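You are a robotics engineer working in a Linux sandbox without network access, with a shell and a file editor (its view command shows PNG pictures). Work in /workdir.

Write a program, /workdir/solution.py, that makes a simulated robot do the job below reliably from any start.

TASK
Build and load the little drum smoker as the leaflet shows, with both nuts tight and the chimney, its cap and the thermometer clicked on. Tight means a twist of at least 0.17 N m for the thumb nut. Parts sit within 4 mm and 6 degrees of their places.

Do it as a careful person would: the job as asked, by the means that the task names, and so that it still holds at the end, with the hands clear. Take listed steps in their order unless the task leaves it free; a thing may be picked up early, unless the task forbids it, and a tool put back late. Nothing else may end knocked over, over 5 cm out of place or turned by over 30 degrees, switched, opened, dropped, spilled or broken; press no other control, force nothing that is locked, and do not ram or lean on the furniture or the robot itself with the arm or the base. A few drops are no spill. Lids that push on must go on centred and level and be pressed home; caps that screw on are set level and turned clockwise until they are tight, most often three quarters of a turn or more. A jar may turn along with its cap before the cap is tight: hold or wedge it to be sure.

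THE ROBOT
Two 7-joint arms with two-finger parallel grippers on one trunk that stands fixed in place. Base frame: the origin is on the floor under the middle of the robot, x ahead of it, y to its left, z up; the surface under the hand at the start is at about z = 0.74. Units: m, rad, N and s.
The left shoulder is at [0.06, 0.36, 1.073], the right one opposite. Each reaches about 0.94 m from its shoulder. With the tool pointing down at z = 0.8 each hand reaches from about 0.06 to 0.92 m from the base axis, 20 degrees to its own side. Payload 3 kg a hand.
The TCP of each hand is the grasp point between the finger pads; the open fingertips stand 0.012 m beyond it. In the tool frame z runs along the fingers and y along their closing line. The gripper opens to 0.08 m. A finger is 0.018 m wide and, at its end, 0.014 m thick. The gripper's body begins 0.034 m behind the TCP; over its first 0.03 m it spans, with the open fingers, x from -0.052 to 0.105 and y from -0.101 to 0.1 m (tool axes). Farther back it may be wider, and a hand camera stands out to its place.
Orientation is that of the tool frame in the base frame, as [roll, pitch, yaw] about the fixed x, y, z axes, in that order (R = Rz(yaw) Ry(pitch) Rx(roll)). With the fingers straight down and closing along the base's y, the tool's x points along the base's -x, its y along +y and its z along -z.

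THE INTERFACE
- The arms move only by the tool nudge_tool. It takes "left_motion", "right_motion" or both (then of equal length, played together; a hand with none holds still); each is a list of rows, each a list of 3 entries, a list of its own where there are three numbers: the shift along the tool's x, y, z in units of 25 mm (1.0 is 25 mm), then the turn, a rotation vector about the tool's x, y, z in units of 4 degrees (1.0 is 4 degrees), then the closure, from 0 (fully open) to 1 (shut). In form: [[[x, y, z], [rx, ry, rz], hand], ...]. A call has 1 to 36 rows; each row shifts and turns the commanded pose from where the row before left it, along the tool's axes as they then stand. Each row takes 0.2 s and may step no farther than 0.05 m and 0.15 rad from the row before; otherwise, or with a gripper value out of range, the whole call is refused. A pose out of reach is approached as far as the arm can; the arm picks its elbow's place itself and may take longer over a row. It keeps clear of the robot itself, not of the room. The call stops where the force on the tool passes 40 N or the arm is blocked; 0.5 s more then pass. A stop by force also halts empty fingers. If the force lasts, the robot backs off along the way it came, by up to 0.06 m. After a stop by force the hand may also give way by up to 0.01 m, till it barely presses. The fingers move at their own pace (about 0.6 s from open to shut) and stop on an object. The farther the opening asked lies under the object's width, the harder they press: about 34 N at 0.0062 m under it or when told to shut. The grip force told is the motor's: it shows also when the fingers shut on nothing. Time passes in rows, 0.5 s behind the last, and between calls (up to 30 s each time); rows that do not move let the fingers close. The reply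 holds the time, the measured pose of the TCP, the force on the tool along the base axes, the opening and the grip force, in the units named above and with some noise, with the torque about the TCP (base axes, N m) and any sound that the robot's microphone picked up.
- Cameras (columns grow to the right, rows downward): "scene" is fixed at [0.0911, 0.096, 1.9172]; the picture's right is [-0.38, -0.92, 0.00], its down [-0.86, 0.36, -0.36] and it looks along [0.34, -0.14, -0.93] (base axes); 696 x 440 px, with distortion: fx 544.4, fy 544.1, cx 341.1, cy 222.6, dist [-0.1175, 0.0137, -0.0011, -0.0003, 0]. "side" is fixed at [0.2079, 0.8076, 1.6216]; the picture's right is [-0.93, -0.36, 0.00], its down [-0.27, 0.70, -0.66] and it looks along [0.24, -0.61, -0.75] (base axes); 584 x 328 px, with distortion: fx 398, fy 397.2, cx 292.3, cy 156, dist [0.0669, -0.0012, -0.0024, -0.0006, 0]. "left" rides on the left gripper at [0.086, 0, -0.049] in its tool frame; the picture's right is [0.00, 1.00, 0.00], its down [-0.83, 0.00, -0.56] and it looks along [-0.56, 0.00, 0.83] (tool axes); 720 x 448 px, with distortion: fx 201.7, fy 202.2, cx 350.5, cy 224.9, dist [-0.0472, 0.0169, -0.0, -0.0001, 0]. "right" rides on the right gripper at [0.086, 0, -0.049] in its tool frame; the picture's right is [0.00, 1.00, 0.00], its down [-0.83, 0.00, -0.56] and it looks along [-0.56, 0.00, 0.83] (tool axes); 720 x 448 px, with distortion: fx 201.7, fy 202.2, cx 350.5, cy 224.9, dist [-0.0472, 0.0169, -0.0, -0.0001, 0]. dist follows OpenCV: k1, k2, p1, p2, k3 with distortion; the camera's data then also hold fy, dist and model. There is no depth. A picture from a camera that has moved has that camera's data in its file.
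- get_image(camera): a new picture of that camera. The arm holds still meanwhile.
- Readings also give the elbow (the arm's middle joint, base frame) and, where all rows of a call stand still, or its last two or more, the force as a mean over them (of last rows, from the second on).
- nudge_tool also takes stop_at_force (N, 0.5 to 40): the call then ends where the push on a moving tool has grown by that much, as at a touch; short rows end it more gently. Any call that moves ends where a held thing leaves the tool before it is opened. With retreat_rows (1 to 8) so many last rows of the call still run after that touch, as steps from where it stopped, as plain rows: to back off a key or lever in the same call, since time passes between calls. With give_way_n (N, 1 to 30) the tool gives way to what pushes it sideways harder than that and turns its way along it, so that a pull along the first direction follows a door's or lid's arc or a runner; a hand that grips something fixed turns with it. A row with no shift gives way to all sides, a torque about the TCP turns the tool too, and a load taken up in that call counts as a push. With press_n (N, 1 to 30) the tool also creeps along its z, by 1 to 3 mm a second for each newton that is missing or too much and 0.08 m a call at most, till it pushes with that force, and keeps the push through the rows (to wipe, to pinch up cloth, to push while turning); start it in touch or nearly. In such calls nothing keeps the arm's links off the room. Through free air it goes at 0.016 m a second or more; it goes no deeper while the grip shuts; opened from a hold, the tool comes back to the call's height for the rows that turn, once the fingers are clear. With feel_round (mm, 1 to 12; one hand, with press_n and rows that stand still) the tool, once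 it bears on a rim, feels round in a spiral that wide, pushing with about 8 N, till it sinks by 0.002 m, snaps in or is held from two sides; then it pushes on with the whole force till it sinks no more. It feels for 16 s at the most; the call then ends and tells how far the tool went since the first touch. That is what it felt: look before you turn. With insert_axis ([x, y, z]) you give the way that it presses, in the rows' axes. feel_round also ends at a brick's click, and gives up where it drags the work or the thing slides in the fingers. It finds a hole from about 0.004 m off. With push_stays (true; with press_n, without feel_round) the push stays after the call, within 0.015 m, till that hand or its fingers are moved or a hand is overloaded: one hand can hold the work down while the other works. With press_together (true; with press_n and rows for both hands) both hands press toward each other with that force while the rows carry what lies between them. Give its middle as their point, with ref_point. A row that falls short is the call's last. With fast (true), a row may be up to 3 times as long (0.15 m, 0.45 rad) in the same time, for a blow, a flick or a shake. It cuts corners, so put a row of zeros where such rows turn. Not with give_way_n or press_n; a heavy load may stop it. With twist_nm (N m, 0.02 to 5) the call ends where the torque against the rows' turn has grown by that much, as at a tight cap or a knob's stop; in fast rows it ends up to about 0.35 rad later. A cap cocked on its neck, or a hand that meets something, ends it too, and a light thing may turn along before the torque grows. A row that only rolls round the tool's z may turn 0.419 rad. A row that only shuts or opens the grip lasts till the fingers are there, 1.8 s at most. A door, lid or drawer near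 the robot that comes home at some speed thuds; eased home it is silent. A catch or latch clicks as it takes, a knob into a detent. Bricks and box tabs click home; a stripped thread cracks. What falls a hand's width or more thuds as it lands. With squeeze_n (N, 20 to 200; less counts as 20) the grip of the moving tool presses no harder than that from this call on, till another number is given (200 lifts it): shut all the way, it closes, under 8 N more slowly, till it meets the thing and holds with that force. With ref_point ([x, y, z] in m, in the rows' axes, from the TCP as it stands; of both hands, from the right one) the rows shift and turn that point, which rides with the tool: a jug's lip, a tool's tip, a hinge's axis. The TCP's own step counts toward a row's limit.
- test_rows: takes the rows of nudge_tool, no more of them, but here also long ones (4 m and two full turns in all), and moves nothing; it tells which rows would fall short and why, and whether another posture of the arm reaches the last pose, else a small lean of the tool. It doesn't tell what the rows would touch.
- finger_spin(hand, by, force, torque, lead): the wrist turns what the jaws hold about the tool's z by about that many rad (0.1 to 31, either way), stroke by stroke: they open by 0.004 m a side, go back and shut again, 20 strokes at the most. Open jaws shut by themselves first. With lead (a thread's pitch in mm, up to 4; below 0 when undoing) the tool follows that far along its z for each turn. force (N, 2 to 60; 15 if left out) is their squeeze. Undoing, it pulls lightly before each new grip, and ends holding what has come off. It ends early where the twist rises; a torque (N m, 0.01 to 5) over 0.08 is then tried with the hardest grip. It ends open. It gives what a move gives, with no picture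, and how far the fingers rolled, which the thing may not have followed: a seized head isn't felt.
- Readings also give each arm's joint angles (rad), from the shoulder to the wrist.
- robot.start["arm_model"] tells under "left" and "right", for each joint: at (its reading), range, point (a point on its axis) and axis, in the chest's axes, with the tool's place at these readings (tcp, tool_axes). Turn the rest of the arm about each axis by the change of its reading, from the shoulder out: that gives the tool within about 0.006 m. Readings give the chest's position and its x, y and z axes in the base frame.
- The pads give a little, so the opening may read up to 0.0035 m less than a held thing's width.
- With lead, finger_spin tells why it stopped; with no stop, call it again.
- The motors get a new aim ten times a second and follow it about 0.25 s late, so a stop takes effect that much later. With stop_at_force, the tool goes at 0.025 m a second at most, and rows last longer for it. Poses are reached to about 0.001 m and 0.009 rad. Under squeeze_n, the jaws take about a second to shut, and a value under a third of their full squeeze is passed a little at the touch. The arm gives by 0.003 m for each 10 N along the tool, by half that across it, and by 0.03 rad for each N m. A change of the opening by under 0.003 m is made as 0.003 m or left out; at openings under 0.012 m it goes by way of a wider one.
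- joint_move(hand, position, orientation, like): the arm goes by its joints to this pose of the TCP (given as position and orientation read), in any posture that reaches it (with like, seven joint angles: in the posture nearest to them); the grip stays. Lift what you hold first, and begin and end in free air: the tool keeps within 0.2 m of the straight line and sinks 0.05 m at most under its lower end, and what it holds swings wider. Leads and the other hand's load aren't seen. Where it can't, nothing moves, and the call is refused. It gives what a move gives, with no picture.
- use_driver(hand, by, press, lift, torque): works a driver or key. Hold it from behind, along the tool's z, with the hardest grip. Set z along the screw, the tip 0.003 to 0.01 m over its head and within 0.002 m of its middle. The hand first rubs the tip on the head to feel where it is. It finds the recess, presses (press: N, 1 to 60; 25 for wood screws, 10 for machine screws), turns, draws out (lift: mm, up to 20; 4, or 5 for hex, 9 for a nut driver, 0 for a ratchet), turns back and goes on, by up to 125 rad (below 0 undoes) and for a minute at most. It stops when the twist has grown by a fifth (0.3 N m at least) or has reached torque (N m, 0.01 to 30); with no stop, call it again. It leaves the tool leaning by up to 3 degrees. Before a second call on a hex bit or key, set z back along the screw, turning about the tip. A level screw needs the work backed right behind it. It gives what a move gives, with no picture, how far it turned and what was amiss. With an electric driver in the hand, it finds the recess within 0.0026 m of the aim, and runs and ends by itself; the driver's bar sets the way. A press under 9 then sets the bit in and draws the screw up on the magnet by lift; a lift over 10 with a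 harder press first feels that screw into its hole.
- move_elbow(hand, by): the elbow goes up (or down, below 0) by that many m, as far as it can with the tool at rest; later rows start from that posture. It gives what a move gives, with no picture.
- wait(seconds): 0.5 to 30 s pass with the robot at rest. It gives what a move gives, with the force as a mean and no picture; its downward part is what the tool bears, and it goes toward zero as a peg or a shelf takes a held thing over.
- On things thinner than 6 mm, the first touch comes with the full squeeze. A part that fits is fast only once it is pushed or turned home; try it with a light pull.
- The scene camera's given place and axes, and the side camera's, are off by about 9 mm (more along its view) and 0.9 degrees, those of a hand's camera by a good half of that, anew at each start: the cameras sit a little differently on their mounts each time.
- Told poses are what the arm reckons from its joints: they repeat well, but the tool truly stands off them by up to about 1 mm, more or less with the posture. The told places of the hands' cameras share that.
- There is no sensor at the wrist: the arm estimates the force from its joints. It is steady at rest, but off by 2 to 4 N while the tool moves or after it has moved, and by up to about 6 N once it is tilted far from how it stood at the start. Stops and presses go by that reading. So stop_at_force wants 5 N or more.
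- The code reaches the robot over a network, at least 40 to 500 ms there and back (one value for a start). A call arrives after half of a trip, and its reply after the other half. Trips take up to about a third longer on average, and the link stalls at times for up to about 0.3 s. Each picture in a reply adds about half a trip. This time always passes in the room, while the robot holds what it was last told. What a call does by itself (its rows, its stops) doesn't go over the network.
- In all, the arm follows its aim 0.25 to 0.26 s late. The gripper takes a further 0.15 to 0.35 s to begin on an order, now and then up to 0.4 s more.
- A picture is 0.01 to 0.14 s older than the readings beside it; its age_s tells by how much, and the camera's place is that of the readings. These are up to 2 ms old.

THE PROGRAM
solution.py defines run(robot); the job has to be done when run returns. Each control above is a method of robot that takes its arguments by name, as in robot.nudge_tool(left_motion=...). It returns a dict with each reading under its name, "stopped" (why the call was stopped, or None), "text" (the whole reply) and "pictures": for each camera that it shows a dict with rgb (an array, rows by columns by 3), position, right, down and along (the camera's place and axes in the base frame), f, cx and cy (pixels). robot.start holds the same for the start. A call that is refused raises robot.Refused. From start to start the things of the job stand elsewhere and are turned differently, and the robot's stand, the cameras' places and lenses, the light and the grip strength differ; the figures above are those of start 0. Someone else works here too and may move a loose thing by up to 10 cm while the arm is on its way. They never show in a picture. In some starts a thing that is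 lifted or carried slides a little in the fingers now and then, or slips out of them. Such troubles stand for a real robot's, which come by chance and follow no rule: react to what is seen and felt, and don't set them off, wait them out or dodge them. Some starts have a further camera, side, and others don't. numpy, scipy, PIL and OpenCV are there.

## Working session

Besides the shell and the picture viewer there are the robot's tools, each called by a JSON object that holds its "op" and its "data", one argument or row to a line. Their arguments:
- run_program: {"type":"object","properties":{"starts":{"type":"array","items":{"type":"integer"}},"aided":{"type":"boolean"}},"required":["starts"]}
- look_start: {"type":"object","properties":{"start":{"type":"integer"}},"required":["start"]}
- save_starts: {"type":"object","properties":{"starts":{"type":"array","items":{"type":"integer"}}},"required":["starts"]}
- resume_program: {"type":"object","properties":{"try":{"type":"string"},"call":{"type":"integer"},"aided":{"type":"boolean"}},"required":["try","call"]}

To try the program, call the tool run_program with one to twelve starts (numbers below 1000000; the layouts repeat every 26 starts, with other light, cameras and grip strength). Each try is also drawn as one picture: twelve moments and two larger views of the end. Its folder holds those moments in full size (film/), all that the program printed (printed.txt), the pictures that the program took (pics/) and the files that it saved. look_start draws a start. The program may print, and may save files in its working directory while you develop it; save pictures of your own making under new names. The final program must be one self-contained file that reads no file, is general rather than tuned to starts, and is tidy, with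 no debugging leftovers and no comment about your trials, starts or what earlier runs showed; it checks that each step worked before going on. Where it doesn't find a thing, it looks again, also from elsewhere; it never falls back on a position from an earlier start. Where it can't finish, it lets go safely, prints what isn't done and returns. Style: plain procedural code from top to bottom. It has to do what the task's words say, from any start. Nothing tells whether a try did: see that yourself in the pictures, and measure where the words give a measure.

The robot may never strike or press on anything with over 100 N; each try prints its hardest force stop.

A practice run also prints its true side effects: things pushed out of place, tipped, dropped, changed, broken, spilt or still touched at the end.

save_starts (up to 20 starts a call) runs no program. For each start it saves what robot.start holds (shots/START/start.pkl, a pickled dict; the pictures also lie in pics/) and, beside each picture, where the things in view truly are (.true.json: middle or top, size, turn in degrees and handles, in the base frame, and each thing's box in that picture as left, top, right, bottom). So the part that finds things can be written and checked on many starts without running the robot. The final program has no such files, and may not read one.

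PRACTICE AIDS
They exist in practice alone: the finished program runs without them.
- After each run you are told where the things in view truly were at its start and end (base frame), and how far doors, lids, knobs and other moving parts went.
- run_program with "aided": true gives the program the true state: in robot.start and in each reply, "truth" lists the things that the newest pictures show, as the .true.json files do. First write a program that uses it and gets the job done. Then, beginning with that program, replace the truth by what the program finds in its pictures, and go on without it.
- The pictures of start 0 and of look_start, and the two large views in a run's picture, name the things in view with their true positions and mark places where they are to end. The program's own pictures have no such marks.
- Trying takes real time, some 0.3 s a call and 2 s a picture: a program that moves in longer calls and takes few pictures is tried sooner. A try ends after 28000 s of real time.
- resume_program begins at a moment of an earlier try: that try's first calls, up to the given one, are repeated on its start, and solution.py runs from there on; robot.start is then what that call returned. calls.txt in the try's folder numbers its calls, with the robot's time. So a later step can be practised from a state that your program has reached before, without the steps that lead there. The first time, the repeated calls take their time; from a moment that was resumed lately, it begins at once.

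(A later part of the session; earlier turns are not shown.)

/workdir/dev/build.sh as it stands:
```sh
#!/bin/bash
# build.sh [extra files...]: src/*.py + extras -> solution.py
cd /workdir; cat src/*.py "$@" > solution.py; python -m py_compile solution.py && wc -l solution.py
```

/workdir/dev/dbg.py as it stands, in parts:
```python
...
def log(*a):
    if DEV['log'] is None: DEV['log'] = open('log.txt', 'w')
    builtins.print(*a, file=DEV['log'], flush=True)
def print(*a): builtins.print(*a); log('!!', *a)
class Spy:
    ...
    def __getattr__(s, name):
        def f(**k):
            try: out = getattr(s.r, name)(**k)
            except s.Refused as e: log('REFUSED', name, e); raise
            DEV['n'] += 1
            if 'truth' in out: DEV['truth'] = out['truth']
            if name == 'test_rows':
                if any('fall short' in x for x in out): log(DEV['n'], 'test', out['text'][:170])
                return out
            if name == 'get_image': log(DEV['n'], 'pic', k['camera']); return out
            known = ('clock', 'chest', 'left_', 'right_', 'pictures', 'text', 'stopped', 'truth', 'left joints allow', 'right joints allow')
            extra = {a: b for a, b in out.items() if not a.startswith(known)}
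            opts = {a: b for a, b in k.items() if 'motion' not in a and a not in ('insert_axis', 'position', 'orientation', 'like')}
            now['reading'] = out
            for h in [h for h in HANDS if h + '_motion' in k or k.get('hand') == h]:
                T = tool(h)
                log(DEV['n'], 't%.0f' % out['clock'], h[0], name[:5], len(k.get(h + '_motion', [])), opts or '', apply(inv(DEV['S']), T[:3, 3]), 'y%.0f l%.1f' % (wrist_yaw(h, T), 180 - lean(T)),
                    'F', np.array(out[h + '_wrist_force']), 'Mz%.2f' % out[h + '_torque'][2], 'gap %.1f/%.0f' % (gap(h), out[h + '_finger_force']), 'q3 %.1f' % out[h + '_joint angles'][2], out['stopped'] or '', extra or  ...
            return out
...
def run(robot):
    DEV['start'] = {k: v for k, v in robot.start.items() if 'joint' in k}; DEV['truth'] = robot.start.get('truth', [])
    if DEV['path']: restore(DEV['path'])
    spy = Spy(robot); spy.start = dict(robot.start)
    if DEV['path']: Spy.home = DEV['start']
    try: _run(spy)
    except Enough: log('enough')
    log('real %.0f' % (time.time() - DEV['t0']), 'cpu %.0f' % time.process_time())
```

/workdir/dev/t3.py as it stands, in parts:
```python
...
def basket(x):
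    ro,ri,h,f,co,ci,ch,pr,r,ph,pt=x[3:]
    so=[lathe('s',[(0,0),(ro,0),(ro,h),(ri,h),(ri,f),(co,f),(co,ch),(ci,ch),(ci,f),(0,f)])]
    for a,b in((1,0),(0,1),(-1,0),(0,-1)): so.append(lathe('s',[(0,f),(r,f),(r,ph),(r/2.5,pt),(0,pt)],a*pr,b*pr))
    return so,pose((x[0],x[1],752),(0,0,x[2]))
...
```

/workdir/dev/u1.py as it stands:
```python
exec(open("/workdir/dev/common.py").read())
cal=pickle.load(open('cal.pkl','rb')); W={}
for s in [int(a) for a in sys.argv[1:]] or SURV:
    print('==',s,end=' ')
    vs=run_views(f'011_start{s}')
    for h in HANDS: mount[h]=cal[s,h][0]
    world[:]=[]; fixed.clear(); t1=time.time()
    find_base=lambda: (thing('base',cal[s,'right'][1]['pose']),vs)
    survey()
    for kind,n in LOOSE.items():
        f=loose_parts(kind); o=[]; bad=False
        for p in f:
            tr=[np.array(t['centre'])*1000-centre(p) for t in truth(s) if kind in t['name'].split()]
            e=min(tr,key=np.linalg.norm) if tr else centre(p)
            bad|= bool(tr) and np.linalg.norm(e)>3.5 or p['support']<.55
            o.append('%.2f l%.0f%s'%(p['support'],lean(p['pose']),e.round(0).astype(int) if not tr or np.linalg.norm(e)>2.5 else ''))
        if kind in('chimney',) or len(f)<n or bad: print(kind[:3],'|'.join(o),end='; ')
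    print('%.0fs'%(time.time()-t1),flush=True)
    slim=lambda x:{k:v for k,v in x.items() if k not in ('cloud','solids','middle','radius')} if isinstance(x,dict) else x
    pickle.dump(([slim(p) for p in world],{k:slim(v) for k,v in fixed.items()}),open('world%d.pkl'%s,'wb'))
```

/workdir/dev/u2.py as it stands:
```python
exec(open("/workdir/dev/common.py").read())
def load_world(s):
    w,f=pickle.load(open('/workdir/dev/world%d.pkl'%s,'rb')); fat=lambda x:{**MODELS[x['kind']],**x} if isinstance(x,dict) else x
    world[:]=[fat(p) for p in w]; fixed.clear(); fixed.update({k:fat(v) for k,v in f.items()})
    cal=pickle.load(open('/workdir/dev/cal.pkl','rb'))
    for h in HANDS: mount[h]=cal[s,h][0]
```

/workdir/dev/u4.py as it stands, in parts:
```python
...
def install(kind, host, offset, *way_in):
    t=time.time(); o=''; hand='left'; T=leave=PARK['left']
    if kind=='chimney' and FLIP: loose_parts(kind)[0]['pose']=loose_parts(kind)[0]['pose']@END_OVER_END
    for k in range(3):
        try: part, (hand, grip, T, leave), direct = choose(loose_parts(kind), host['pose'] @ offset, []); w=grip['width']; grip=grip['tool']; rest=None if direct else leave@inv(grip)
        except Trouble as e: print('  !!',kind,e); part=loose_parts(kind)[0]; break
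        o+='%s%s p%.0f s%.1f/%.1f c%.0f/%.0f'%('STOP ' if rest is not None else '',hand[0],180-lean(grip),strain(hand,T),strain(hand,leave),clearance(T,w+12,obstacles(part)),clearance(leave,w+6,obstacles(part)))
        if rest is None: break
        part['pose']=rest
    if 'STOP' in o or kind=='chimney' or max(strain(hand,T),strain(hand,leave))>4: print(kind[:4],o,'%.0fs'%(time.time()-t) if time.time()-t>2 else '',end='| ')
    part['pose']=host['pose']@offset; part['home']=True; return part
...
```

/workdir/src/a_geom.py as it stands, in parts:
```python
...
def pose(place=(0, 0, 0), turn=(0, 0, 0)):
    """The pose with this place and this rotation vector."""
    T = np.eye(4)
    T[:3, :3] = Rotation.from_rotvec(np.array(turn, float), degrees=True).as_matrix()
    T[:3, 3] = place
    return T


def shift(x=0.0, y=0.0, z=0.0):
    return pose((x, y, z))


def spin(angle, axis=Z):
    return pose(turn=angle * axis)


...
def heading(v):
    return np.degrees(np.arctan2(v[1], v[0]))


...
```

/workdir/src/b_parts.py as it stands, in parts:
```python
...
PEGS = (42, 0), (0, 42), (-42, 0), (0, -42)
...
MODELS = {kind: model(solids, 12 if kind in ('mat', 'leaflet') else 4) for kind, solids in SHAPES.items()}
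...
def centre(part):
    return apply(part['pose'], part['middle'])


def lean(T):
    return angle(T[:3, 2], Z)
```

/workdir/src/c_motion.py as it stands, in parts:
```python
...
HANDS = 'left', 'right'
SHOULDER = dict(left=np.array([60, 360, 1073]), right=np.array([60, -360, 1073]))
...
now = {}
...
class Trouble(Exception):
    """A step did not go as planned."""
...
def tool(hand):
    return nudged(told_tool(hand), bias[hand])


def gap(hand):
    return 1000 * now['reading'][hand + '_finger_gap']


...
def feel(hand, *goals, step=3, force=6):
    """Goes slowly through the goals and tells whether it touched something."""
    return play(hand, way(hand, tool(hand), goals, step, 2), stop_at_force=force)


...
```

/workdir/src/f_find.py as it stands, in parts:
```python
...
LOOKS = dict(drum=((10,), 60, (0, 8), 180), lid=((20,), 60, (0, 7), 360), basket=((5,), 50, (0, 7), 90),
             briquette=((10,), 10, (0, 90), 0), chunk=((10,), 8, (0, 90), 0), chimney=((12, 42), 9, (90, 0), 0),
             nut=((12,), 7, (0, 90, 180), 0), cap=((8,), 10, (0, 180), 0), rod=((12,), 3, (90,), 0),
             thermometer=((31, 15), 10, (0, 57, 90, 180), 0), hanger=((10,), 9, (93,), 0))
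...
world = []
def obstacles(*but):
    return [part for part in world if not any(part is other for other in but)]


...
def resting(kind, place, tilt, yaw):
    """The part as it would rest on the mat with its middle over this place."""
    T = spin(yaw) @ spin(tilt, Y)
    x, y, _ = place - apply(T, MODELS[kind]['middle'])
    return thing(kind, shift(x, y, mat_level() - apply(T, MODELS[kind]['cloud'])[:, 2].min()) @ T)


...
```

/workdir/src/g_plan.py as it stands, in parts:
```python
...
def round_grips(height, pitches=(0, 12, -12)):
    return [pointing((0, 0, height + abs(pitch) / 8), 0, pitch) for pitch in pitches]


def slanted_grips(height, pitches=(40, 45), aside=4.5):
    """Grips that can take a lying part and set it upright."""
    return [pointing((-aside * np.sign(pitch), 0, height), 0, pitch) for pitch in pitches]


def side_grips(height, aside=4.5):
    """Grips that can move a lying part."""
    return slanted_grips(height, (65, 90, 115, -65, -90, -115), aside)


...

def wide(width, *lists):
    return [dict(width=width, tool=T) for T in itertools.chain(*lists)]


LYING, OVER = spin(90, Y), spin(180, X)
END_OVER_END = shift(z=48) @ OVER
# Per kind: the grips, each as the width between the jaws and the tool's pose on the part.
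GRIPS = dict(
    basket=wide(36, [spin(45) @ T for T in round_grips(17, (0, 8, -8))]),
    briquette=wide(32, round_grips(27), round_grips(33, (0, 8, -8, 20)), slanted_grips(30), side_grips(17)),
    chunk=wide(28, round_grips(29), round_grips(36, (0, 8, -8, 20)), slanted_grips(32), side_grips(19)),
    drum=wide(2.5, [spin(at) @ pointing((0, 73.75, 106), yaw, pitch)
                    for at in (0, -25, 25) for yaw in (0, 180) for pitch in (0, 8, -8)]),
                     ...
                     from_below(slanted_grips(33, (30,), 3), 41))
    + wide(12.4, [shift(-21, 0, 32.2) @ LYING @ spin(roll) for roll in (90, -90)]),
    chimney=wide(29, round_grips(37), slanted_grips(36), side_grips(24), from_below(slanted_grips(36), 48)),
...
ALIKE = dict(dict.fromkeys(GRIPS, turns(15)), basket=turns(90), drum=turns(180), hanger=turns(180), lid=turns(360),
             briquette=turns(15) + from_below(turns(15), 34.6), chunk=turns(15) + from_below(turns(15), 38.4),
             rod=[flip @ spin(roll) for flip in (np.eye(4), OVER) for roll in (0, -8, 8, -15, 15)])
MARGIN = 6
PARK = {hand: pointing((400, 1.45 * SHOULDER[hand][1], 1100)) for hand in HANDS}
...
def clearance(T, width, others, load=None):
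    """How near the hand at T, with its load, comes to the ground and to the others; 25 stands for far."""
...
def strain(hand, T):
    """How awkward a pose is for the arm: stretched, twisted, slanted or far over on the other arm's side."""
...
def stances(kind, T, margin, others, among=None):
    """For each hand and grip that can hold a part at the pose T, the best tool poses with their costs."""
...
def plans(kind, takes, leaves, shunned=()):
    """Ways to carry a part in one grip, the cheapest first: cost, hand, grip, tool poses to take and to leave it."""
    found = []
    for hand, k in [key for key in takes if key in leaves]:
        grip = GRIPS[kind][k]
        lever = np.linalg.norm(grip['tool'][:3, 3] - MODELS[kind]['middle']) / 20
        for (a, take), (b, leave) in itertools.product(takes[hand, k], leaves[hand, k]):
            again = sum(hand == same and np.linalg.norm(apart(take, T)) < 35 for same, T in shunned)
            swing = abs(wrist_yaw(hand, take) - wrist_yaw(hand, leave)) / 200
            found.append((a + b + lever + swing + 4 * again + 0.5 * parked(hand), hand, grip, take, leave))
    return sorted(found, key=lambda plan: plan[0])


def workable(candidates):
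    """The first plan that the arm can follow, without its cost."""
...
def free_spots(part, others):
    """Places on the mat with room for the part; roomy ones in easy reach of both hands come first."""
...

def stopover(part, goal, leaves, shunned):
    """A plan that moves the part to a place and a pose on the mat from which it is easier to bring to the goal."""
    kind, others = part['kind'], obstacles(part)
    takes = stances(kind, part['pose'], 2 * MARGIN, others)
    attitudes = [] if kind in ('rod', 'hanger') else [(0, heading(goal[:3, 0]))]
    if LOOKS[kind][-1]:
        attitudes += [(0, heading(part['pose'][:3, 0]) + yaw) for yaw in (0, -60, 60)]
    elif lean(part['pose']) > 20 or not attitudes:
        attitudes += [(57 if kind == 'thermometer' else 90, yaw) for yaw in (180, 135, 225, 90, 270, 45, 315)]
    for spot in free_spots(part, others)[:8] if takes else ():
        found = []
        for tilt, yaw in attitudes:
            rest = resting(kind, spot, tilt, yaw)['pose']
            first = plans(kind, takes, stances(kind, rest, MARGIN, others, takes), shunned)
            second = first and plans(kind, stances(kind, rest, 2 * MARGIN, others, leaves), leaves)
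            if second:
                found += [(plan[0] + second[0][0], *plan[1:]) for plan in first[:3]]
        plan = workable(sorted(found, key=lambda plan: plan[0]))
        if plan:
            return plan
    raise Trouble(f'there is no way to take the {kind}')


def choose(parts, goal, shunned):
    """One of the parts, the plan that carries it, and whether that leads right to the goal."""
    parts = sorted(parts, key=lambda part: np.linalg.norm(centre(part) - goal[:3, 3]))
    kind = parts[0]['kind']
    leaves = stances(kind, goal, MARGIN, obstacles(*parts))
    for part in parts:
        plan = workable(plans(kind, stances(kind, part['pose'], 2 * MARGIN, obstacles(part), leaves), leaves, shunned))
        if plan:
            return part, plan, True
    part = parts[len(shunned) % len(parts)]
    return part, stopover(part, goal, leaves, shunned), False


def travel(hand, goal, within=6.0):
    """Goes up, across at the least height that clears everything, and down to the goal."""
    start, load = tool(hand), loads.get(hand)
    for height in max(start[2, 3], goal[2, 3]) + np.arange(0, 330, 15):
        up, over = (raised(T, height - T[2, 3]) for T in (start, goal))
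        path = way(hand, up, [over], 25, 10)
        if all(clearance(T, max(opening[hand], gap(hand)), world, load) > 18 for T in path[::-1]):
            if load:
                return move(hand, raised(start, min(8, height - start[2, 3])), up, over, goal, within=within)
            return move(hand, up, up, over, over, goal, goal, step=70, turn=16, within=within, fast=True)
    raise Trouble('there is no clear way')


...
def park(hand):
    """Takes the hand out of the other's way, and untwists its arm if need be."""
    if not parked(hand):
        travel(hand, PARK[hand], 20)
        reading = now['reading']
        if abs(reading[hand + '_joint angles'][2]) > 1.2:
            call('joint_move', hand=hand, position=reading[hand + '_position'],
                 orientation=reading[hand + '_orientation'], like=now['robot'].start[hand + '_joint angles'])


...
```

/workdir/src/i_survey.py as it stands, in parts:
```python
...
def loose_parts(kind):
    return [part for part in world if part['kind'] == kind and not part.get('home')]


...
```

```bash
cd /workdir/dev; cat > u6.py <<'EOF'
exec(open("/workdir/dev/u2.py").read())
def why(p):
    kind=p['kind']; print(kind,centre(p),lean(p['pose']))
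    for g in GRIPS[kind]:
        o=[]
        for t in ALIKE[kind]:
            T=p['pose']@t@g['tool']
            if 180-lean(T)>56: continue
            for h in HANDS:
                w=T[:3,3]-207*T[:3,2]-SHOULDER[h]; al=w@T[:3,2]; st=np.hypot(al,np.sqrt(w@w-al*al)-88)
                if st<730:
                    cl=[(round(float(clearance(T,g['width']+12,[q])),1),q['kind']) for q in obstacles(p)]
                    o.append((min(cl),h[0],round(180-lean(T)),round(st),round(float(strain(h,T)),1)))
        print(g['tool'][:3,3],round(180-lean(g['tool'])),sorted(o)[::-1][:3])
load_world(12)
world[:]=[q for q in world if q['kind'] in ('base','rack','block','leaflet','thermometer','rests')]
why(loose_parts('thermometer')[0])
load_world(3)
bs=[p for p in loose_parts('briquette') if centre(p)[0]>740]
world[:]=[q for q in world if q['kind'] in ('base','rack','leaflet','lid')]+bs
for p in bs: why(p)
EOF
python u6.py
```

```text
thermometer [519.19 359.58 762.92] 57.0202320475095
[ 0.  0. 33.] 0 []
[ 0.   0.  34.5] 12 [((-13.0, 'rack'), 'l', 47, 493, inf), ((-15.1, 'rack'), 'l', 45, 481, 5.1), ((-19.3, 'rack'), 'l', 45, 471, 4.8)]
[ 0.   0.  34.5] 12 [((-18.0, 'base'), 'l', 45, 471, 4.1), ((-18.4, 'rack'), 'l', 47, 493, 4.0), ((-18.5, 'base'), 'l', 45, 481, 4.0)]
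[ 0.    0.   36.12] 25 [((-21.8, 'rack'), 'l', 42, 512, inf), ((-21.9, 'rack'), 'l', 37, 487, 4.6), ((-22.3, 'rack'), 'l', 42, 407, 4.0)]
[-2.  0. 33.] 35 [((-15.9, 'base'), 'l', 38, 373, 3.7), ((-22.2, 'rack'), 'l', 30, 381, 3.2), ((-28.1, 'rack'), 'l', 24, 396, 2.9)]
[-2.  0. 33.] 45 [((-12.6, 'base'), 'l', 36, 348, 3.6), ((-15.6, 'rack'), 'l', 26, 356, 2.9), ((-21.4, 'rack'), 'l', 17, 375, 2.3)]
[ 0.  0. 32.] 65 [((-18.5, 'rack'), 'l', 27, 332, 3.1), ((-19.6, 'base'), 'l', 40, 328, 4.0), ((-28.1, 'rack'), 'l', 40, 528, 4.9)]
[ 0.  0. 32.] 90 [((-11.6, 'base'), 'r', 43, 702, 10.8), ((-11.6, 'base'), 'l', 43, 329, 4.5), ((-12.7, 'rack'), 'r', 36, 699, 9.2)]
[ 0.  0. 32.] 115 []
[ 0.  0. 32.] 65 [((-18.5, 'rack'), 'l', 27, 332, 2.8), ((-19.6, 'base'), 'l', 40, 328, 4.0), ((-27.6, 'rack'), 'l', 15, 348, 1.7)]
[ 0.  0. 32.] 90 [((-11.3, 'base'), 'r', 43, 702, 12.3), ((-11.3, 'base'), 'l', 43, 329, 4.1), ((-17.6, 'rack'), 'r', 36, 699, inf)]
[ 0.  0. 32.] 115 []
[-3. -0.  8.] 150 []
[-21.    0.   32.2] 90 [((-3.9, 'rack'), 'r', 33, 687, 8.6), ((-3.9, 'rack'), 'l', 33, 364, 2.8), ((-6.8, 'rests'), 'r', 43, 687, 11.1)]
[-21.    0.   32.2] 90 [((-3.4, 'rests'), 'r', 33, 687, 7.7), ((-3.4, 'rests'), 'l', 33, 364, inf), ((-6.8, 'rests'), 'r', 43, 687, 9.8)]
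briquette [774.03  -3.84 769.21] 2.176799744238505
[ 0.  0. 27.] 0 [((0.1, 'base'), 'r', 2, 723, inf), ((0.1, 'base'), 'l', 2, 724, inf), ((-0.1, 'base'), 'r', 2, 723, inf)]
[ 0.   0.  28.5] 12 [((-5.8, 'base'), 'r', 10, 694, 3.7), ((-5.8, 'base'), 'r', 10, 685, 2.8), ((-5.8, 'base'), 'l', 10, 695, 3.7)]
[ 0.   0.  28.5] 12 [((-5.2, 'base'), 'r', 10, 688, 3.7), ((-5.2, 'base'), 'l', 10, 689, 3.7), ((-6.4, 'base'), 'r', 10, 694, 3.8)]
[ 0.  0. 33.] 0 [((5.8, 'base'), 'r', 2, 723, inf), ((5.8, 'base'), 'l', 2, 723, inf), ((5.7, 'base'), 'r', 2, 723, inf)]
[ 0.  0. 34.] 8 [((1.4, 'base'), 'r', 6, 703, 3.9), ((1.4, 'base'), 'l', 6, 697, 3.2), ((1.3, 'base'), 'r', 6, 699, 3.4)]
[ 0.  0. 34.] 8 [((2.5, 'base'), 'r', 6, 699, 3.9), ((2.5, 'base'), 'l', 6, 700, 4.0), ((1.0, 'base'), 'r', 6, 703, 4.0)]
[ 0.   0.  35.5] 20 [((-5.0, 'base'), 'r', 18, 677, 3.4), ((-5.0, 'base'), 'l', 18, 664, 2.6), ((-5.2, 'base'), 'r', 18, 668, 2.8)]
[-4.5  0.  30. ] 40 [((-16.9, 'leaflet'), 'r', 40, 712, inf), ((-19.3, 'base'), 'r', 38, 638, 3.3), ((-19.4, 'base'), 'l', 41, 714, inf)]
[-4.5  0.  30. ] 45 [((-19.8, 'leaflet'), 'r', 45, 714, inf), ((-20.4, 'leaflet'), 'l', 46, 715, inf), ((-22.1, 'base'), 'r', 44, 679, 5.1)]
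[-4.5  0.  17. ] 65 []
[-4.5  0.  17. ] 90 []
[-4.5  0.  17. ] 115 []
[ 4.5  0.  17. ] 65 []
[ 4.5  0.  17. ] 90 []
[ 4.5  0.  17. ] 115 []
briquette [ 807.11 -155.52  755.47] 90.0051698120458
[ 0.  0. 27.] 0 []
[ 0.   0.  28.5] 12 []
[ 0.   0.  28.5] 12 []
[ 0.  0. 33.] 0 []
[ 0.  0. 34.] 8 []
[ 0.  0. 34.] 8 []
[ 0.   0.  35.5] 20 []
[-4.5  0.  30. ] 40 [((-12.3, 'base'), 'r', 52, 601, 5.4), ((-17.3, 'base'), 'r', 50, 599, 5.4), ((-28.1, 'base'), 'r', 52, 601, 5.6)]
[-4.5  0.  30. ] 45 [((-8.1, 'base'), 'r', 47, 599, 5.0), ((-11.4, 'base'), 'r', 45, 600, 4.9), ((-21.6, 'base'), 'r', 47, 603, 5.2)]
[-4.5  0.  17. ] 65 [((4.7, 'base'), 'r', 25, 631, 3.3), ((-4.2, 'base'), 'r', 29, 642, 3.9), ((-4.2, 'base'), 'r', 29, 624, 3.5)]
[-4.5  0.  17. ] 90 [((4.0, 'leaflet'), 'r', 0, 694, 2.5), ((-1.5, 'base'), 'r', 15, 710, inf), ((-1.5, 'base'), 'r', 15, 684, 3.2)]
[-4.5  0.  17. ] 115 [((4.7, 'base'), 'r', 25, 630, 2.4), ((-4.2, 'base'), 'r', 29, 642, 2.9), ((-4.2, 'base'), 'r', 29, 624, 2.7)]
[ 4.5  0.  17. ] 65 [((4.7, 'base'), 'r', 25, 631, 2.4), ((-4.2, 'base'), 'r', 29, 642, 2.9), ((-4.2, 'base'), 'r', 29, 624, 2.7)]
[ 4.5  0.  17. ] 90 [((3.4, 'leaflet'), 'r', 0, 695, 2.5), ((-1.5, 'base'), 'r', 15, 711, inf), ((-1.5, 'base'), 'r', 15, 685, 3.2)]
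[ 4.5  0.  17. ] 115 [((4.7, 'base'), 'r', 25, 630, 3.3), ((-4.2, 'base'), 'r', 29, 642, 3.9), ((-4.2, 'base'), 'r', 29, 624, 3.5)]
```

```bash
cd /workdir/dev; cat > u7.py <<'EOF'
exec(open("/workdir/dev/u2.py").read())
load_world(12)
world[:]=[q for q in world if q['kind'] in ('base','rack','block','leaflet','thermometer','rests')]
p=loose_parts('thermometer')[0]
for r in (21,24):
  for tilt in (0,10,20):
    o=[]
    for roll in (90,-90):
      for t in range(0,360,5):
        T=p['pose']@spin(t)@shift(-r,0,32.2)@spin(-tilt,Y)@LYING@spin(roll)
        if min(strain(h,T) for h in HANDS)<np.inf:
            o.append((min([(round(float(clearance(T,24.4,[q])),1),q['kind']) for q in obstacles(p)]),t,roll,round(180-lean(T))))
    print(r,tilt,sorted(o)[::-1][:4])
EOF
python u7.py; cat > u8.py <<'EOF'
exec(open("/workdir/dev/u2.py").read())
parked=lambda h: True
load_world(3)
bs=[p for p in loose_parts('briquette') if centre(p)[0]>740]
base=world[0]; basket=loose_parts('basket')[0]; basket['pose']=base['pose']@shift(z=28)
for p in bs:
    t=stances('briquette',p['pose'],12,obstacles(p)); print(centre(p),{k:round(v[0][0],1) for k,v in t.items()})
    print(free_spots(p,obstacles(p))[:3])
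for x,y in PEGS:
    t=stances('briquette',basket['pose']@shift(x,y,3),6,obstacles(*bs)); print({k:round(v[0][0],1) for k,v in t.items()})
EOF
python u8.py
```

```text
21 0 [((-3.4, 'rests'), 0, -90, 33), ((-3.9, 'rack'), 0, 90, 33), ((-4.5, 'rests'), 355, 90, 33), ((-4.5, 'rests'), 355, -90, 33)]
21 10 [((-8.9, 'base'), 5, -90, 43), ((-10.2, 'rests'), 5, 90, 43), ((-10.5, 'rests'), 0, -90, 43), ((-10.9, 'rests'), 0, 90, 43)]
21 20 [((-23.6, 'base'), 0, 90, 53), ((-23.6, 'base'), 0, -90, 53), ((-25.1, 'base'), 355, 90, 53), ((-25.1, 'base'), 355, -90, 53)]
24 0 [((-1.8, 'rests'), 0, -90, 33), ((-2.4, 'rack'), 0, 90, 33), ((-3.0, 'rests'), 355, 90, 33), ((-3.0, 'rests'), 355, -90, 33)]
24 10 [((-7.9, 'rests'), 5, 90, 43), ((-7.9, 'rests'), 5, -90, 43), ((-9.1, 'rests'), 0, -90, 43), ((-9.3, 'rests'), 0, 90, 43)]
24 20 [((-21.1, 'base'), 0, 90, 53), ((-21.1, 'base'), 0, -90, 53), ((-22.6, 'base'), 355, 90, 53), ((-22.6, 'base'), 355, -90, 53)]
[774.03  -3.84 769.21] {('left', 4): np.float64(11.7), ('left', 5): np.float64(8.9), ('right', 4): np.float64(12.3), ('right', 5): np.float64(8.8)}
[array([ 535.58, -167.87,  753.  ]), array([ 544.93, -217.88,  753.17]), array([442.06, 307.17, 751.28])]
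[ 807.11 -155.52  755.47] {('right', 9): np.float64(5.9), ('right', 10): np.float64(5.5), ('right', 11): np.float64(5.0), ('right', 12): np.float64(5.0), ('right', 13): np.float64(6.1), ('right', 14): np.float64(5.9)}
[array([ 535.58, -167.87,  753.  ]), array([ 544.93, -217.88,  753.17]), array([442.06, 307.17, 751.28])]
{('left', 0): np.float64(6.2), ('left', 1): np.float64(7.7), ('left', 3): np.float64(5.1), ('left', 4): np.float64(4.7), ('left', 5): np.float64(7.3), ('left', 6): np.float64(4.1), ('right', 0): np.float64(6.1), ('right', 2): np.float64(7.7), ('right', 3): np.float64(4.9), ('right', 4): np.float64(6.6), ('right', 5): np.float64(4.7), ('right', 6): np.float64(8.8)}
{('left', 0): np.float64(6.9), ('left', 1): np.float64(8.5), ('left', 2): np.float64(8.9), ('left', 3): np.float64(5.9), ('left', 4): np.float64(5.0), ('left', 5): np.float64(5.5), ('left', 6): np.float64(4.6), ('right', 0): np.float64(7.1), ('right', 1): np.float64(8.5), ('right', 2): np.float64(8.9), ('right', 3): np.float64(6.0), ('right', 4): np.float64(5.1), ('right', 5): np.float64(5.5), ('right', 6): np.float64(4.6)}
{('left', 0): np.float64(6.1), ('left', 2): np.float64(7.0), ('left', 3): np.float64(4.4), ('left', 4): np.float64(6.9), ('left', 5): np.float64(4.2), ('right', 0): np.float64(6.4), ('right', 1): np.float64(7.0), ('right', 3): np.float64(4.7), ('right', 4): np.float64(4.2), ('right', 5): np.float64(7.8), ('right', 6): np.float64(4.2)}
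{('left', 0): np.float64(6.5), ('left', 1): np.float64(8.9), ('left', 2): np.float64(8.5), ('left', 3): np.float64(5.5), ('left', 4): np.float64(5.4), ('left', 5): np.float64(5.0), ('left', 6): np.float64(5.3), ('right', 0): np.float64(6.5), ('right', 1): np.float64(8.9), ('right', 2): np.float64(8.6), ('right', 3): np.float64(5.5), ('right', 4): np.float64(5.4), ('right', 5): np.float64(5.1), ('right', 6): np.float64(5.4)}
```

```bash
cd /workdir/dev; sed -i 's/for tilt in (0,10,20)/for tilt in (-10,-15,-20,-33)/; s/range(0,360,5)/range(0,360,15)/; s/for r in (21,24)/for r in (19,21,23)/' u7.py; python u7.py
```

```text
19 -10 [((3.5, 'rack'), 345, -90, 27), ((1.9, 'rack'), 345, 90, 27), ((-3.6, 'block'), 330, 90, 36), ((-5.3, 'base'), 315, 90, 47)]
19 -15 [((1.2, 'rack'), 345, 90, 23), ((-2.0, 'block'), 330, 90, 33), ((-4.2, 'block'), 315, 90, 44), ((-12.7, 'rack'), 0, 90, 18)]
19 -20 [((-0.0, 'rack'), 345, 90, 19), ((-1.1, 'block'), 330, 90, 30), ((-4.0, 'block'), 315, 90, 42), ((-14.2, 'rack'), 0, 90, 13)]
19 -33 [((0.8, 'block'), 330, 90, 25), ((-3.0, 'rack'), 345, 90, 13), ((-3.4, 'block'), 315, 90, 37), ((-12.4, 'rack'), 0, 90, 0)]
21 -10 [((4.4, 'block'), 345, -90, 27), ((2.2, 'rack'), 345, 90, 27), ((-2.3, 'block'), 330, 90, 36), ((-2.3, 'block'), 330, -90, 36)]
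21 -15 [((1.9, 'rack'), 345, 90, 23), ((-1.1, 'block'), 330, 90, 33), ((-4.1, 'block'), 315, 90, 44), ((-12.3, 'rack'), 0, 90, 18)]
21 -20 [((1.9, 'rack'), 345, 90, 19), ((0.4, 'block'), 330, 90, 30), ((-4.2, 'block'), 315, 90, 42), ((-13.8, 'rack'), 0, 90, 13)]
21 -33 [((0.1, 'block'), 330, 90, 25), ((-1.3, 'rack'), 345, 90, 13), ((-4.5, 'block'), 315, 90, 37), ((-13.5, 'rack'), 0, 90, 0)]
23 -10 [((5.1, 'block'), 345, -90, 27), ((2.9, 'rack'), 345, 90, 27), ((-1.1, 'block'), 330, 90, 36), ((-1.1, 'block'), 330, -90, 36)]
23 -15 [((2.5, 'rack'), 345, 90, 23), ((-0.4, 'block'), 330, 90, 33), ((-4.3, 'block'), 315, 90, 44), ((-12.3, 'rack'), 0, 90, 18)]
23 -20 [((1.9, 'rack'), 345, 90, 19), ((-0.3, 'block'), 330, 90, 30), ((-3.1, 'block'), 315, 90, 42), ((-13.2, 'rack'), 0, 90, 13)]
23 -33 [((0.4, 'rack'), 345, 90, 13), ((-1.0, 'block'), 330, 90, 25), ((-5.4, 'block'), 315, 90, 37), ((-14.6, 'rack'), 0, 90, 0)]
```

```bash
cd /workdir; python - <<'EOF'
p='src/g_plan.py'; s=open(p).read()
s=s.replace('''def wide(width, *lists):
    return [dict(width=width, tool=T) for T in itertools.chain(*lists)]''','''def wide(width, *lists, cost=0):
    return [dict(width=width, tool=T, cost=cost) for T in itertools.chain(*lists)]''')
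s=s.replace("# Per kind: the grips, each as the width between the jaws and the tool's pose on the part.","# Per kind: the grips, each with the width between the jaws, the tool's pose on the part, and a cost if it is shallow.")
s=s.replace('''    briquette=wide(32, round_grips(27), round_grips(33, (0, 8, -8, 20)), slanted_grips(30), side_grips(17)),
    chunk=wide(28, round_grips(29), round_grips(36, (0, 8, -8, 20)), slanted_grips(32), side_grips(19)),
''','''    briquette=wide(32, round_grips(27), slanted_grips(30), side_grips(17)) + wide(32, round_grips(33, (0, 8, -8)), cost=4),
    chunk=wide(28, round_grips(29), slanted_grips(32), side_grips(19)) + wide(28, round_grips(36, (0, 8, -8)), cost=4),
''')
s=s.replace("+ wide(12.4, [shift(-21, 0, 32.2) @ LYING @ spin(roll) for roll in (90, -90)]),","+ wide(12.4, [shift(-21, 0, 32.2) @ spin(100, Y) @ spin(roll) for roll in (90, -90)], cost=4),")
s=s.replace("lever = np.linalg.norm(grip['tool'][:3, 3] - MODELS[kind]['middle']) / 20","lever = np.linalg.norm(grip['tool'][:3, 3] - MODELS[kind]['middle']) / 20 + grip['cost']")
a=s.index('def stopover('); b=s.index('def travel')
s=s[:a]+'''def stopover(part, goal, leaves, shunned):
    """A plan that moves the part to a place and a pose on the mat from which it is easier to bring to the goal."""
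    kind, others = part['kind'], obstacles(part)
    takes = stances(kind, part['pose'], 2 * MARGIN, others)
    stands = kind not in ('rod', 'hanger')
    attitudes = [(0, heading(goal[:3, 0]))] * stands
    if LOOKS[kind][-1]:
        attitudes += [(0, heading(part['pose'][:3, 0]) + yaw) for yaw in (0, -60, 60)]
    elif lean(part['pose']) > 20 or not stands:
        attitudes += [(57 if kind == 'thermometer' else 90, yaw) for yaw in (180, 135, 225, 90, 270, 45, 315)]
    for spot in free_spots(part, others)[:8] if takes else ():
        found, upright = [], stances(kind, resting(kind, spot, 0, 0)['pose'], MARGIN, others) if stands else {}
        for tilt, yaw in attitudes:
            rest, onward = resting(kind, spot, tilt, yaw)['pose'], {**upright, **leaves} if tilt else leaves
            first = plans(kind, takes, stances(kind, rest, MARGIN, others, takes), shunned)
            second = first and plans(kind, stances(kind, rest, 2 * MARGIN, others, onward), onward)
            if second:
                found += [(plan[0] + second[0][0] + tilt / 10, *plan[1:]) for plan in first[:3]]
        plan = workable(sorted(found, key=lambda plan: plan[0]))
        if plan:
            return plan
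    return None


def choose(parts, goal, shunned):
    """One of the parts, the plan that carries it, and whether that leads right to the goal."""
    parts = sorted(parts, key=lambda part: np.linalg.norm(centre(part) - goal[:3, 3]))
    kind = parts[0]['kind']
    leaves = stances(kind, goal, MARGIN, obstacles(*parts))
    for part in parts:
        plan = workable(plans(kind, stances(kind, part['pose'], 2 * MARGIN, obstacles(part), leaves), leaves, shunned))
        if plan:
            return part, plan, True
    for part in parts:
        plan = stopover(part, goal, leaves, shunned)
        if plan:
            return part, plan, False
        part['doubtful'] = True
    raise Trouble(f'there is no way to take the {kind}')


'''+s[b:]
open(p,'w').write(s)
EOF
cd dev; sed -i 's/for k in range(3)/for k in range(4)/' u4.py; (python u4.py 3 5 7 12 11 > o1.txt 2>&1 &  FLIP=1 python u4.py 0 2 3 9 11 12 13 17 24 > o2.txt 2>&1; wait); cat o1.txt o2.txt
```

```text
== 3 [665.66   6.76] briq STOP r p90 s2.5/0.0 c4/8STOP l p40 s8.0/4.3 c6/1r p0 s0.0/0.5 c15/2 39s| chim r p40 s5.6/3.4 c4/12 | 
== 5 [518.92  54.95] chim STOP r p90 s0.1/0.5 c7/7r p40 s5.1/3.3 c4/12 4s| 
== 7 [568.03  55.31] chim STOP r p115 s2.7/2.3 c3/4r p40 s4.4/3.3 c4/12 5s| 
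== 12 [666.13 155.6 ] ther STOP l p80 s2.3/2.1 c2/12l p45 s1.3/3.7 c6/13 8s| chim l p45 s10.1/4.8 c4/10 | 
== 11 [566.66 155.57] chun STOP r p45 s3.8/5.1 c1/6l p0 s1.7/0.0 c17/9 12s| ther l p25 s5.5/2.1 c4/13 3s| chim r p45 s3.0/3.8 c9/12 | 
== 0 [616.1   55.45] chim l p40 s9.4/3.5 c7/7 | 
== 2 [566.05 106.21] ther l p35 s4.4/2.9 c11/13 3s| chim r p40 s4.9/3.3 c4/12 | 
== 3 [665.66   6.76] briq STOP r p90 s2.5/0.0 c4/8STOP l p40 s8.0/4.3 c6/1r p0 s0.0/0.5 c15/2 29s| chim r p45 s4.1/3.8 c2/12 | 
== 9 [665.52  55.33] chim STOP r p140 s3.4/4.6 c20/4r p40 s5.0/3.3 c4/12 4s| 
== 11 [566.66 155.57] chun STOP r p45 s3.8/5.1 c1/6l p0 s1.7/0.0 c17/9 11s| ther l p25 s5.5/2.1 c4/13 2s| chim STOP r p90 s2.3/0.3 c6/7r p40 s4.2/3.3 c4/12 5s| 
== 12 [666.13 155.6 ] ther STOP l p80 s2.3/2.1 c2/12l p45 s1.3/3.7 c6/13 8s| chim r p45 s4.0/3.8 c7/12 | 
== 13 [616.94  55.47] chim l p40 s6.7/3.5 c4/7 | 
== 17 [517.87 105.4 ] chim r p40 s4.2/3.3 c4/12 | 
== 24 [716.63   4.67] chim r p40 s4.6/3.3 c3/12 | 
```

```bash
cd /workdir; sed -i "s/    if DEV\['path'\]: Spy.home = DEV\['start'\]/    spy.start.update(DEV['start'])/" dev/dbg.py; cat > dev/fake.py <<'EOF'
# kinematic smoke test: python fake.py LAYOUT
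exec(open("/workdir/dev/u2.py").read())
os.makedirs('/tmp/fake',exist_ok=True); os.chdir('/tmp/fake')
S=int(sys.argv[1])
class Fake:
    class Refused(Exception): pass
    def __init__(s):
        s.T={h:PARK[h].copy() for h in HANDS}; s.g={h:80. for h in HANDS}; s.t=0; s.n=0; s.pics=0; s.nut=0; s.start=s.reply()
    def reply(s,**k):
        o=dict(clock=s.t,stopped=None,text='',**k)
        for h in HANDS:
            o[h+'_position']=s.T[h][:3,3]/1000; o[h+'_orientation']=Rotation.from_matrix(s.T[h][:3,:3]).as_euler('xyz'); o[h+'_finger_gap']=s.g[h]/1000
            o[h+'_wrist_force']=[0,0,0]; o[h+'_torque']=[0,0,0.15*(s.g[h]<30)]; o[h+'_finger_force']=0; o[h+'_joint angles']=[0]*7
        return o
    def nudge_tool(s,**k):
        f=3 if k.get('fast') else 1; s.n+=1; L=[len(k[h+'_motion']) for h in HANDS if h+'_motion' in k]
        assert len(set(L))==1 and 1<=L[0]<=36,L
        dt=0
        for h in HANDS:
            t=0
            for d,r,c in k.get(h+'_motion',[]):
                d=np.array(d)*25; r=np.array(r)*4
                assert np.linalg.norm(d)<=50*f and np.linalg.norm(r)<=8.59*f and 0<=c<=1,(d,r,c)
                s.T[h]=s.T[h]@pose(d,r); g=80*(1-c); t+=max(.2,np.linalg.norm(d)/25 if 'stop_at_force' in k else 0)
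                if g==0: g=s.width
                if abs(g-s.g[h])>2 and np.linalg.norm(d)<.01: t+=.6
                s.g[h]=g
                fr=sys._getframe(); names=[]
                while fr: names.append(fr.f_code.co_name); fr=fr.f_back
                if 'travel' in names:
                    cl=clearance(s.T[h],s.g[h],[p for p in world])
                    if cl<1.5: log('CLOSE',cl,names[2:7])
            dt=max(dt,t)
        s.t+=dt+.5+.3
        return s.reply(heard='a snap') if 'press_n' in k else s.reply()
    def test_rows(s,**k): s.n+=1; s.t+=.3; return {'text':''}
    def get_image(s,camera): s.pics+=1; s.t+=.4; return s.reply()
fake=Fake(); fake.width=24.5
def survey():
    load_world(S); return world[0]
def look(hand):
    now['robot'].get_image(camera=hand); return dict(hand=hand,tool=tool(hand),gap=gap(hand))
def track(part,*a,**k): return dict(part,support=.7)
def settle(part,*a,**k): return dict(part,support=.7)
slide=settle
_take=take
def take(hand,part,grip,T):
    fake.width=grip['width']; _take(hand,part,grip,T); fake.width=fake.width
_tighten=tighten
def tighten(*a): fake.width=24.5; _tighten(*a)
exec(open('/workdir/dev/dbg.py').read())
run(fake); print(fake.t,fake.n,fake.pics)
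EOF
cd dev; time python fake.py 0; grep -c . /tmp/fake/log.txt; grep -E "CLOSE|!!|==|saved" /tmp/fake/log.txt | head -70
```

```text
The smoker is built and loaded.
638.3000000000001 196 63
469
== 0 survey 
## saved 00 at call 0 real 0 cpu 1
== 1 install basket
## saved 01 at call 11 real 1 cpu 1
== 2 install chunk
## saved 02 at call 22 real 5 cpu 6
== 3 install briquette
## saved 03 at call 33 real 12 cpu 13
== 4 install briquette
## saved 04 at call 44 real 18 cpu 19
== 5 install briquette
## saved 05 at call 55 real 26 cpu 26
== 6 install briquette
## saved 06 at call 66 real 33 cpu 34
== 7 install drum
## saved 07 at call 78 real 33 cpu 34
== 8 install nut
## saved 08 at call 89 real 38 cpu 38
== 9 install nut
## saved 09 at call 101 real 41 cpu 42
== 10 tighten 
## saved 10 at call 137 real 42 cpu 43
== 11 install rod
## saved 11 at call 149 real 49 cpu 50
== 12 install rod
## saved 12 at call 160 real 54 cpu 54
== 13 install hanger
## saved 13 at call 171 real 54 cpu 55
== 14 install hanger
## saved 14 at call 182 real 54 cpu 55
== 15 install hanger
## saved 15 at call 193 real 55 cpu 55
== 16 install hanger
## saved 16 at call 204 real 55 cpu 56
== 17 install lid
## saved 17 at call 216 real 56 cpu 57
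== 18 install thermometer
## saved 18 at call 229 real 59 cpu 59
== 19 install chimney
## saved 19 at call 246 real 60 cpu 61
== 20 install cap
## saved 20 at call 258 real 64 cpu 65
!! The smoker is built and loaded.
!! 638.3000000000001 196 63
real	1m5.213s
user	1m5.182s
sys	0m0.120s
```

```bash
cd /workdir; dev/build.sh dev/dbg.py
```

```text
1609 solution.py
```

{"op": "run_program", "data": {
  "starts": [0],
  "aided": true
}}

```text
start 0: the program ran to its end; ended at 515 s after 179 calls; force stops 0; side effects: none; picture: runs/026_start0/film.png
truly, at the start (base frame, m): charcoal basket middle [0.438, -0.307, 0.762], turned 93.0 degrees; briquette middle [0.725, -0.139, 0.769], turned -84.0 degrees; briquette middle [0.665, -0.139, 0.769], turned -124.0 degrees; briquette middle [0.551, -0.165, 0.769], turned -143.0 degrees; briquette middle [0.39, -0.141, 0.769], turned -10.0 degrees; hickory chunk middle [0.456, -0.203, 0.771], turned -74.0 degrees; smoker drum middle [0.505, 0.456, 0.812], turned -4.0 degrees; hanging rod middle [0.411, 0.12, 0.767], turned -90.0 degrees; hanging rod middle [0.466, 0.12, 0.767], turned -90.0 degrees; sausage hanger middle [0.537, 0.26, 0.817], turned 0.0 degrees; sausage hanger middle [0.577, 0.26, 0.817], turned 0.0 degrees; sausage hanger middle [0.617, 0.26, 0.817], turned 0.0 degrees; sausage hanger middle [0.657, 0.26, 0.817], turned 0.0 degrees; smoker lid middle [0.707, -0.313, 0.785], turned -146.0 degrees; thumb nut middle [0.373, 0.0, 0.763], turned 140.0 degrees; thumb nut middle [0.472, -0.005, 0.763], turned -90.0 degrees
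truly, at the end (base frame, m): charcoal basket middle [0.642, 0.06, 0.79], turned 71.0 degrees; briquette middle [0.681, 0.047, 0.8], turned -117.0 degrees; briquette middle [0.629, 0.021, 0.8], turned 171.0 degrees; briquette middle [0.656, 0.1, 0.8], turned -147.0 degrees; briquette middle [0.604, 0.073, 0.8], turned -105.0 degrees; hickory chunk middle [0.643, 0.06, 0.802], turned -93.0 degrees; smoker drum middle [0.641, 0.059, 0.882], turned -107.0 degrees; hanging rod middle [0.411, 0.12, 0.767], turned -90.0 degrees; hanging rod middle [0.466, 0.12, 0.767], turned -90.0 degrees; sausage hanger middle [0.537, 0.26, 0.817], turned 0.0 degrees; sausage hanger middle [0.577, 0.26, 0.817], turned 0.0 degrees; sausage hanger middle [0.617, 0.26, 0.817], turned 0.0 degrees; sausage hanger middle [0.657, 0.26, 0.817], turned 0.0 degrees; smoker lid middle [0.707, -0.313, 0.785], turned -146.0 degrees; thumb nut middle [0.608, -0.053, 0.837], turned 92.0 degrees; thumb nut middle [0.673, 0.169, 0.837], turned 174.0 degrees
Trying again: a hand was stopped at its nut.
Trying again: the fingers met something beside a nut.
Trying again: the jaws missed a nut.
Stopped because the nuts did not come tight. Not done: nuts, rods, sausages, lid, thermometer, chimney, cap.
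```

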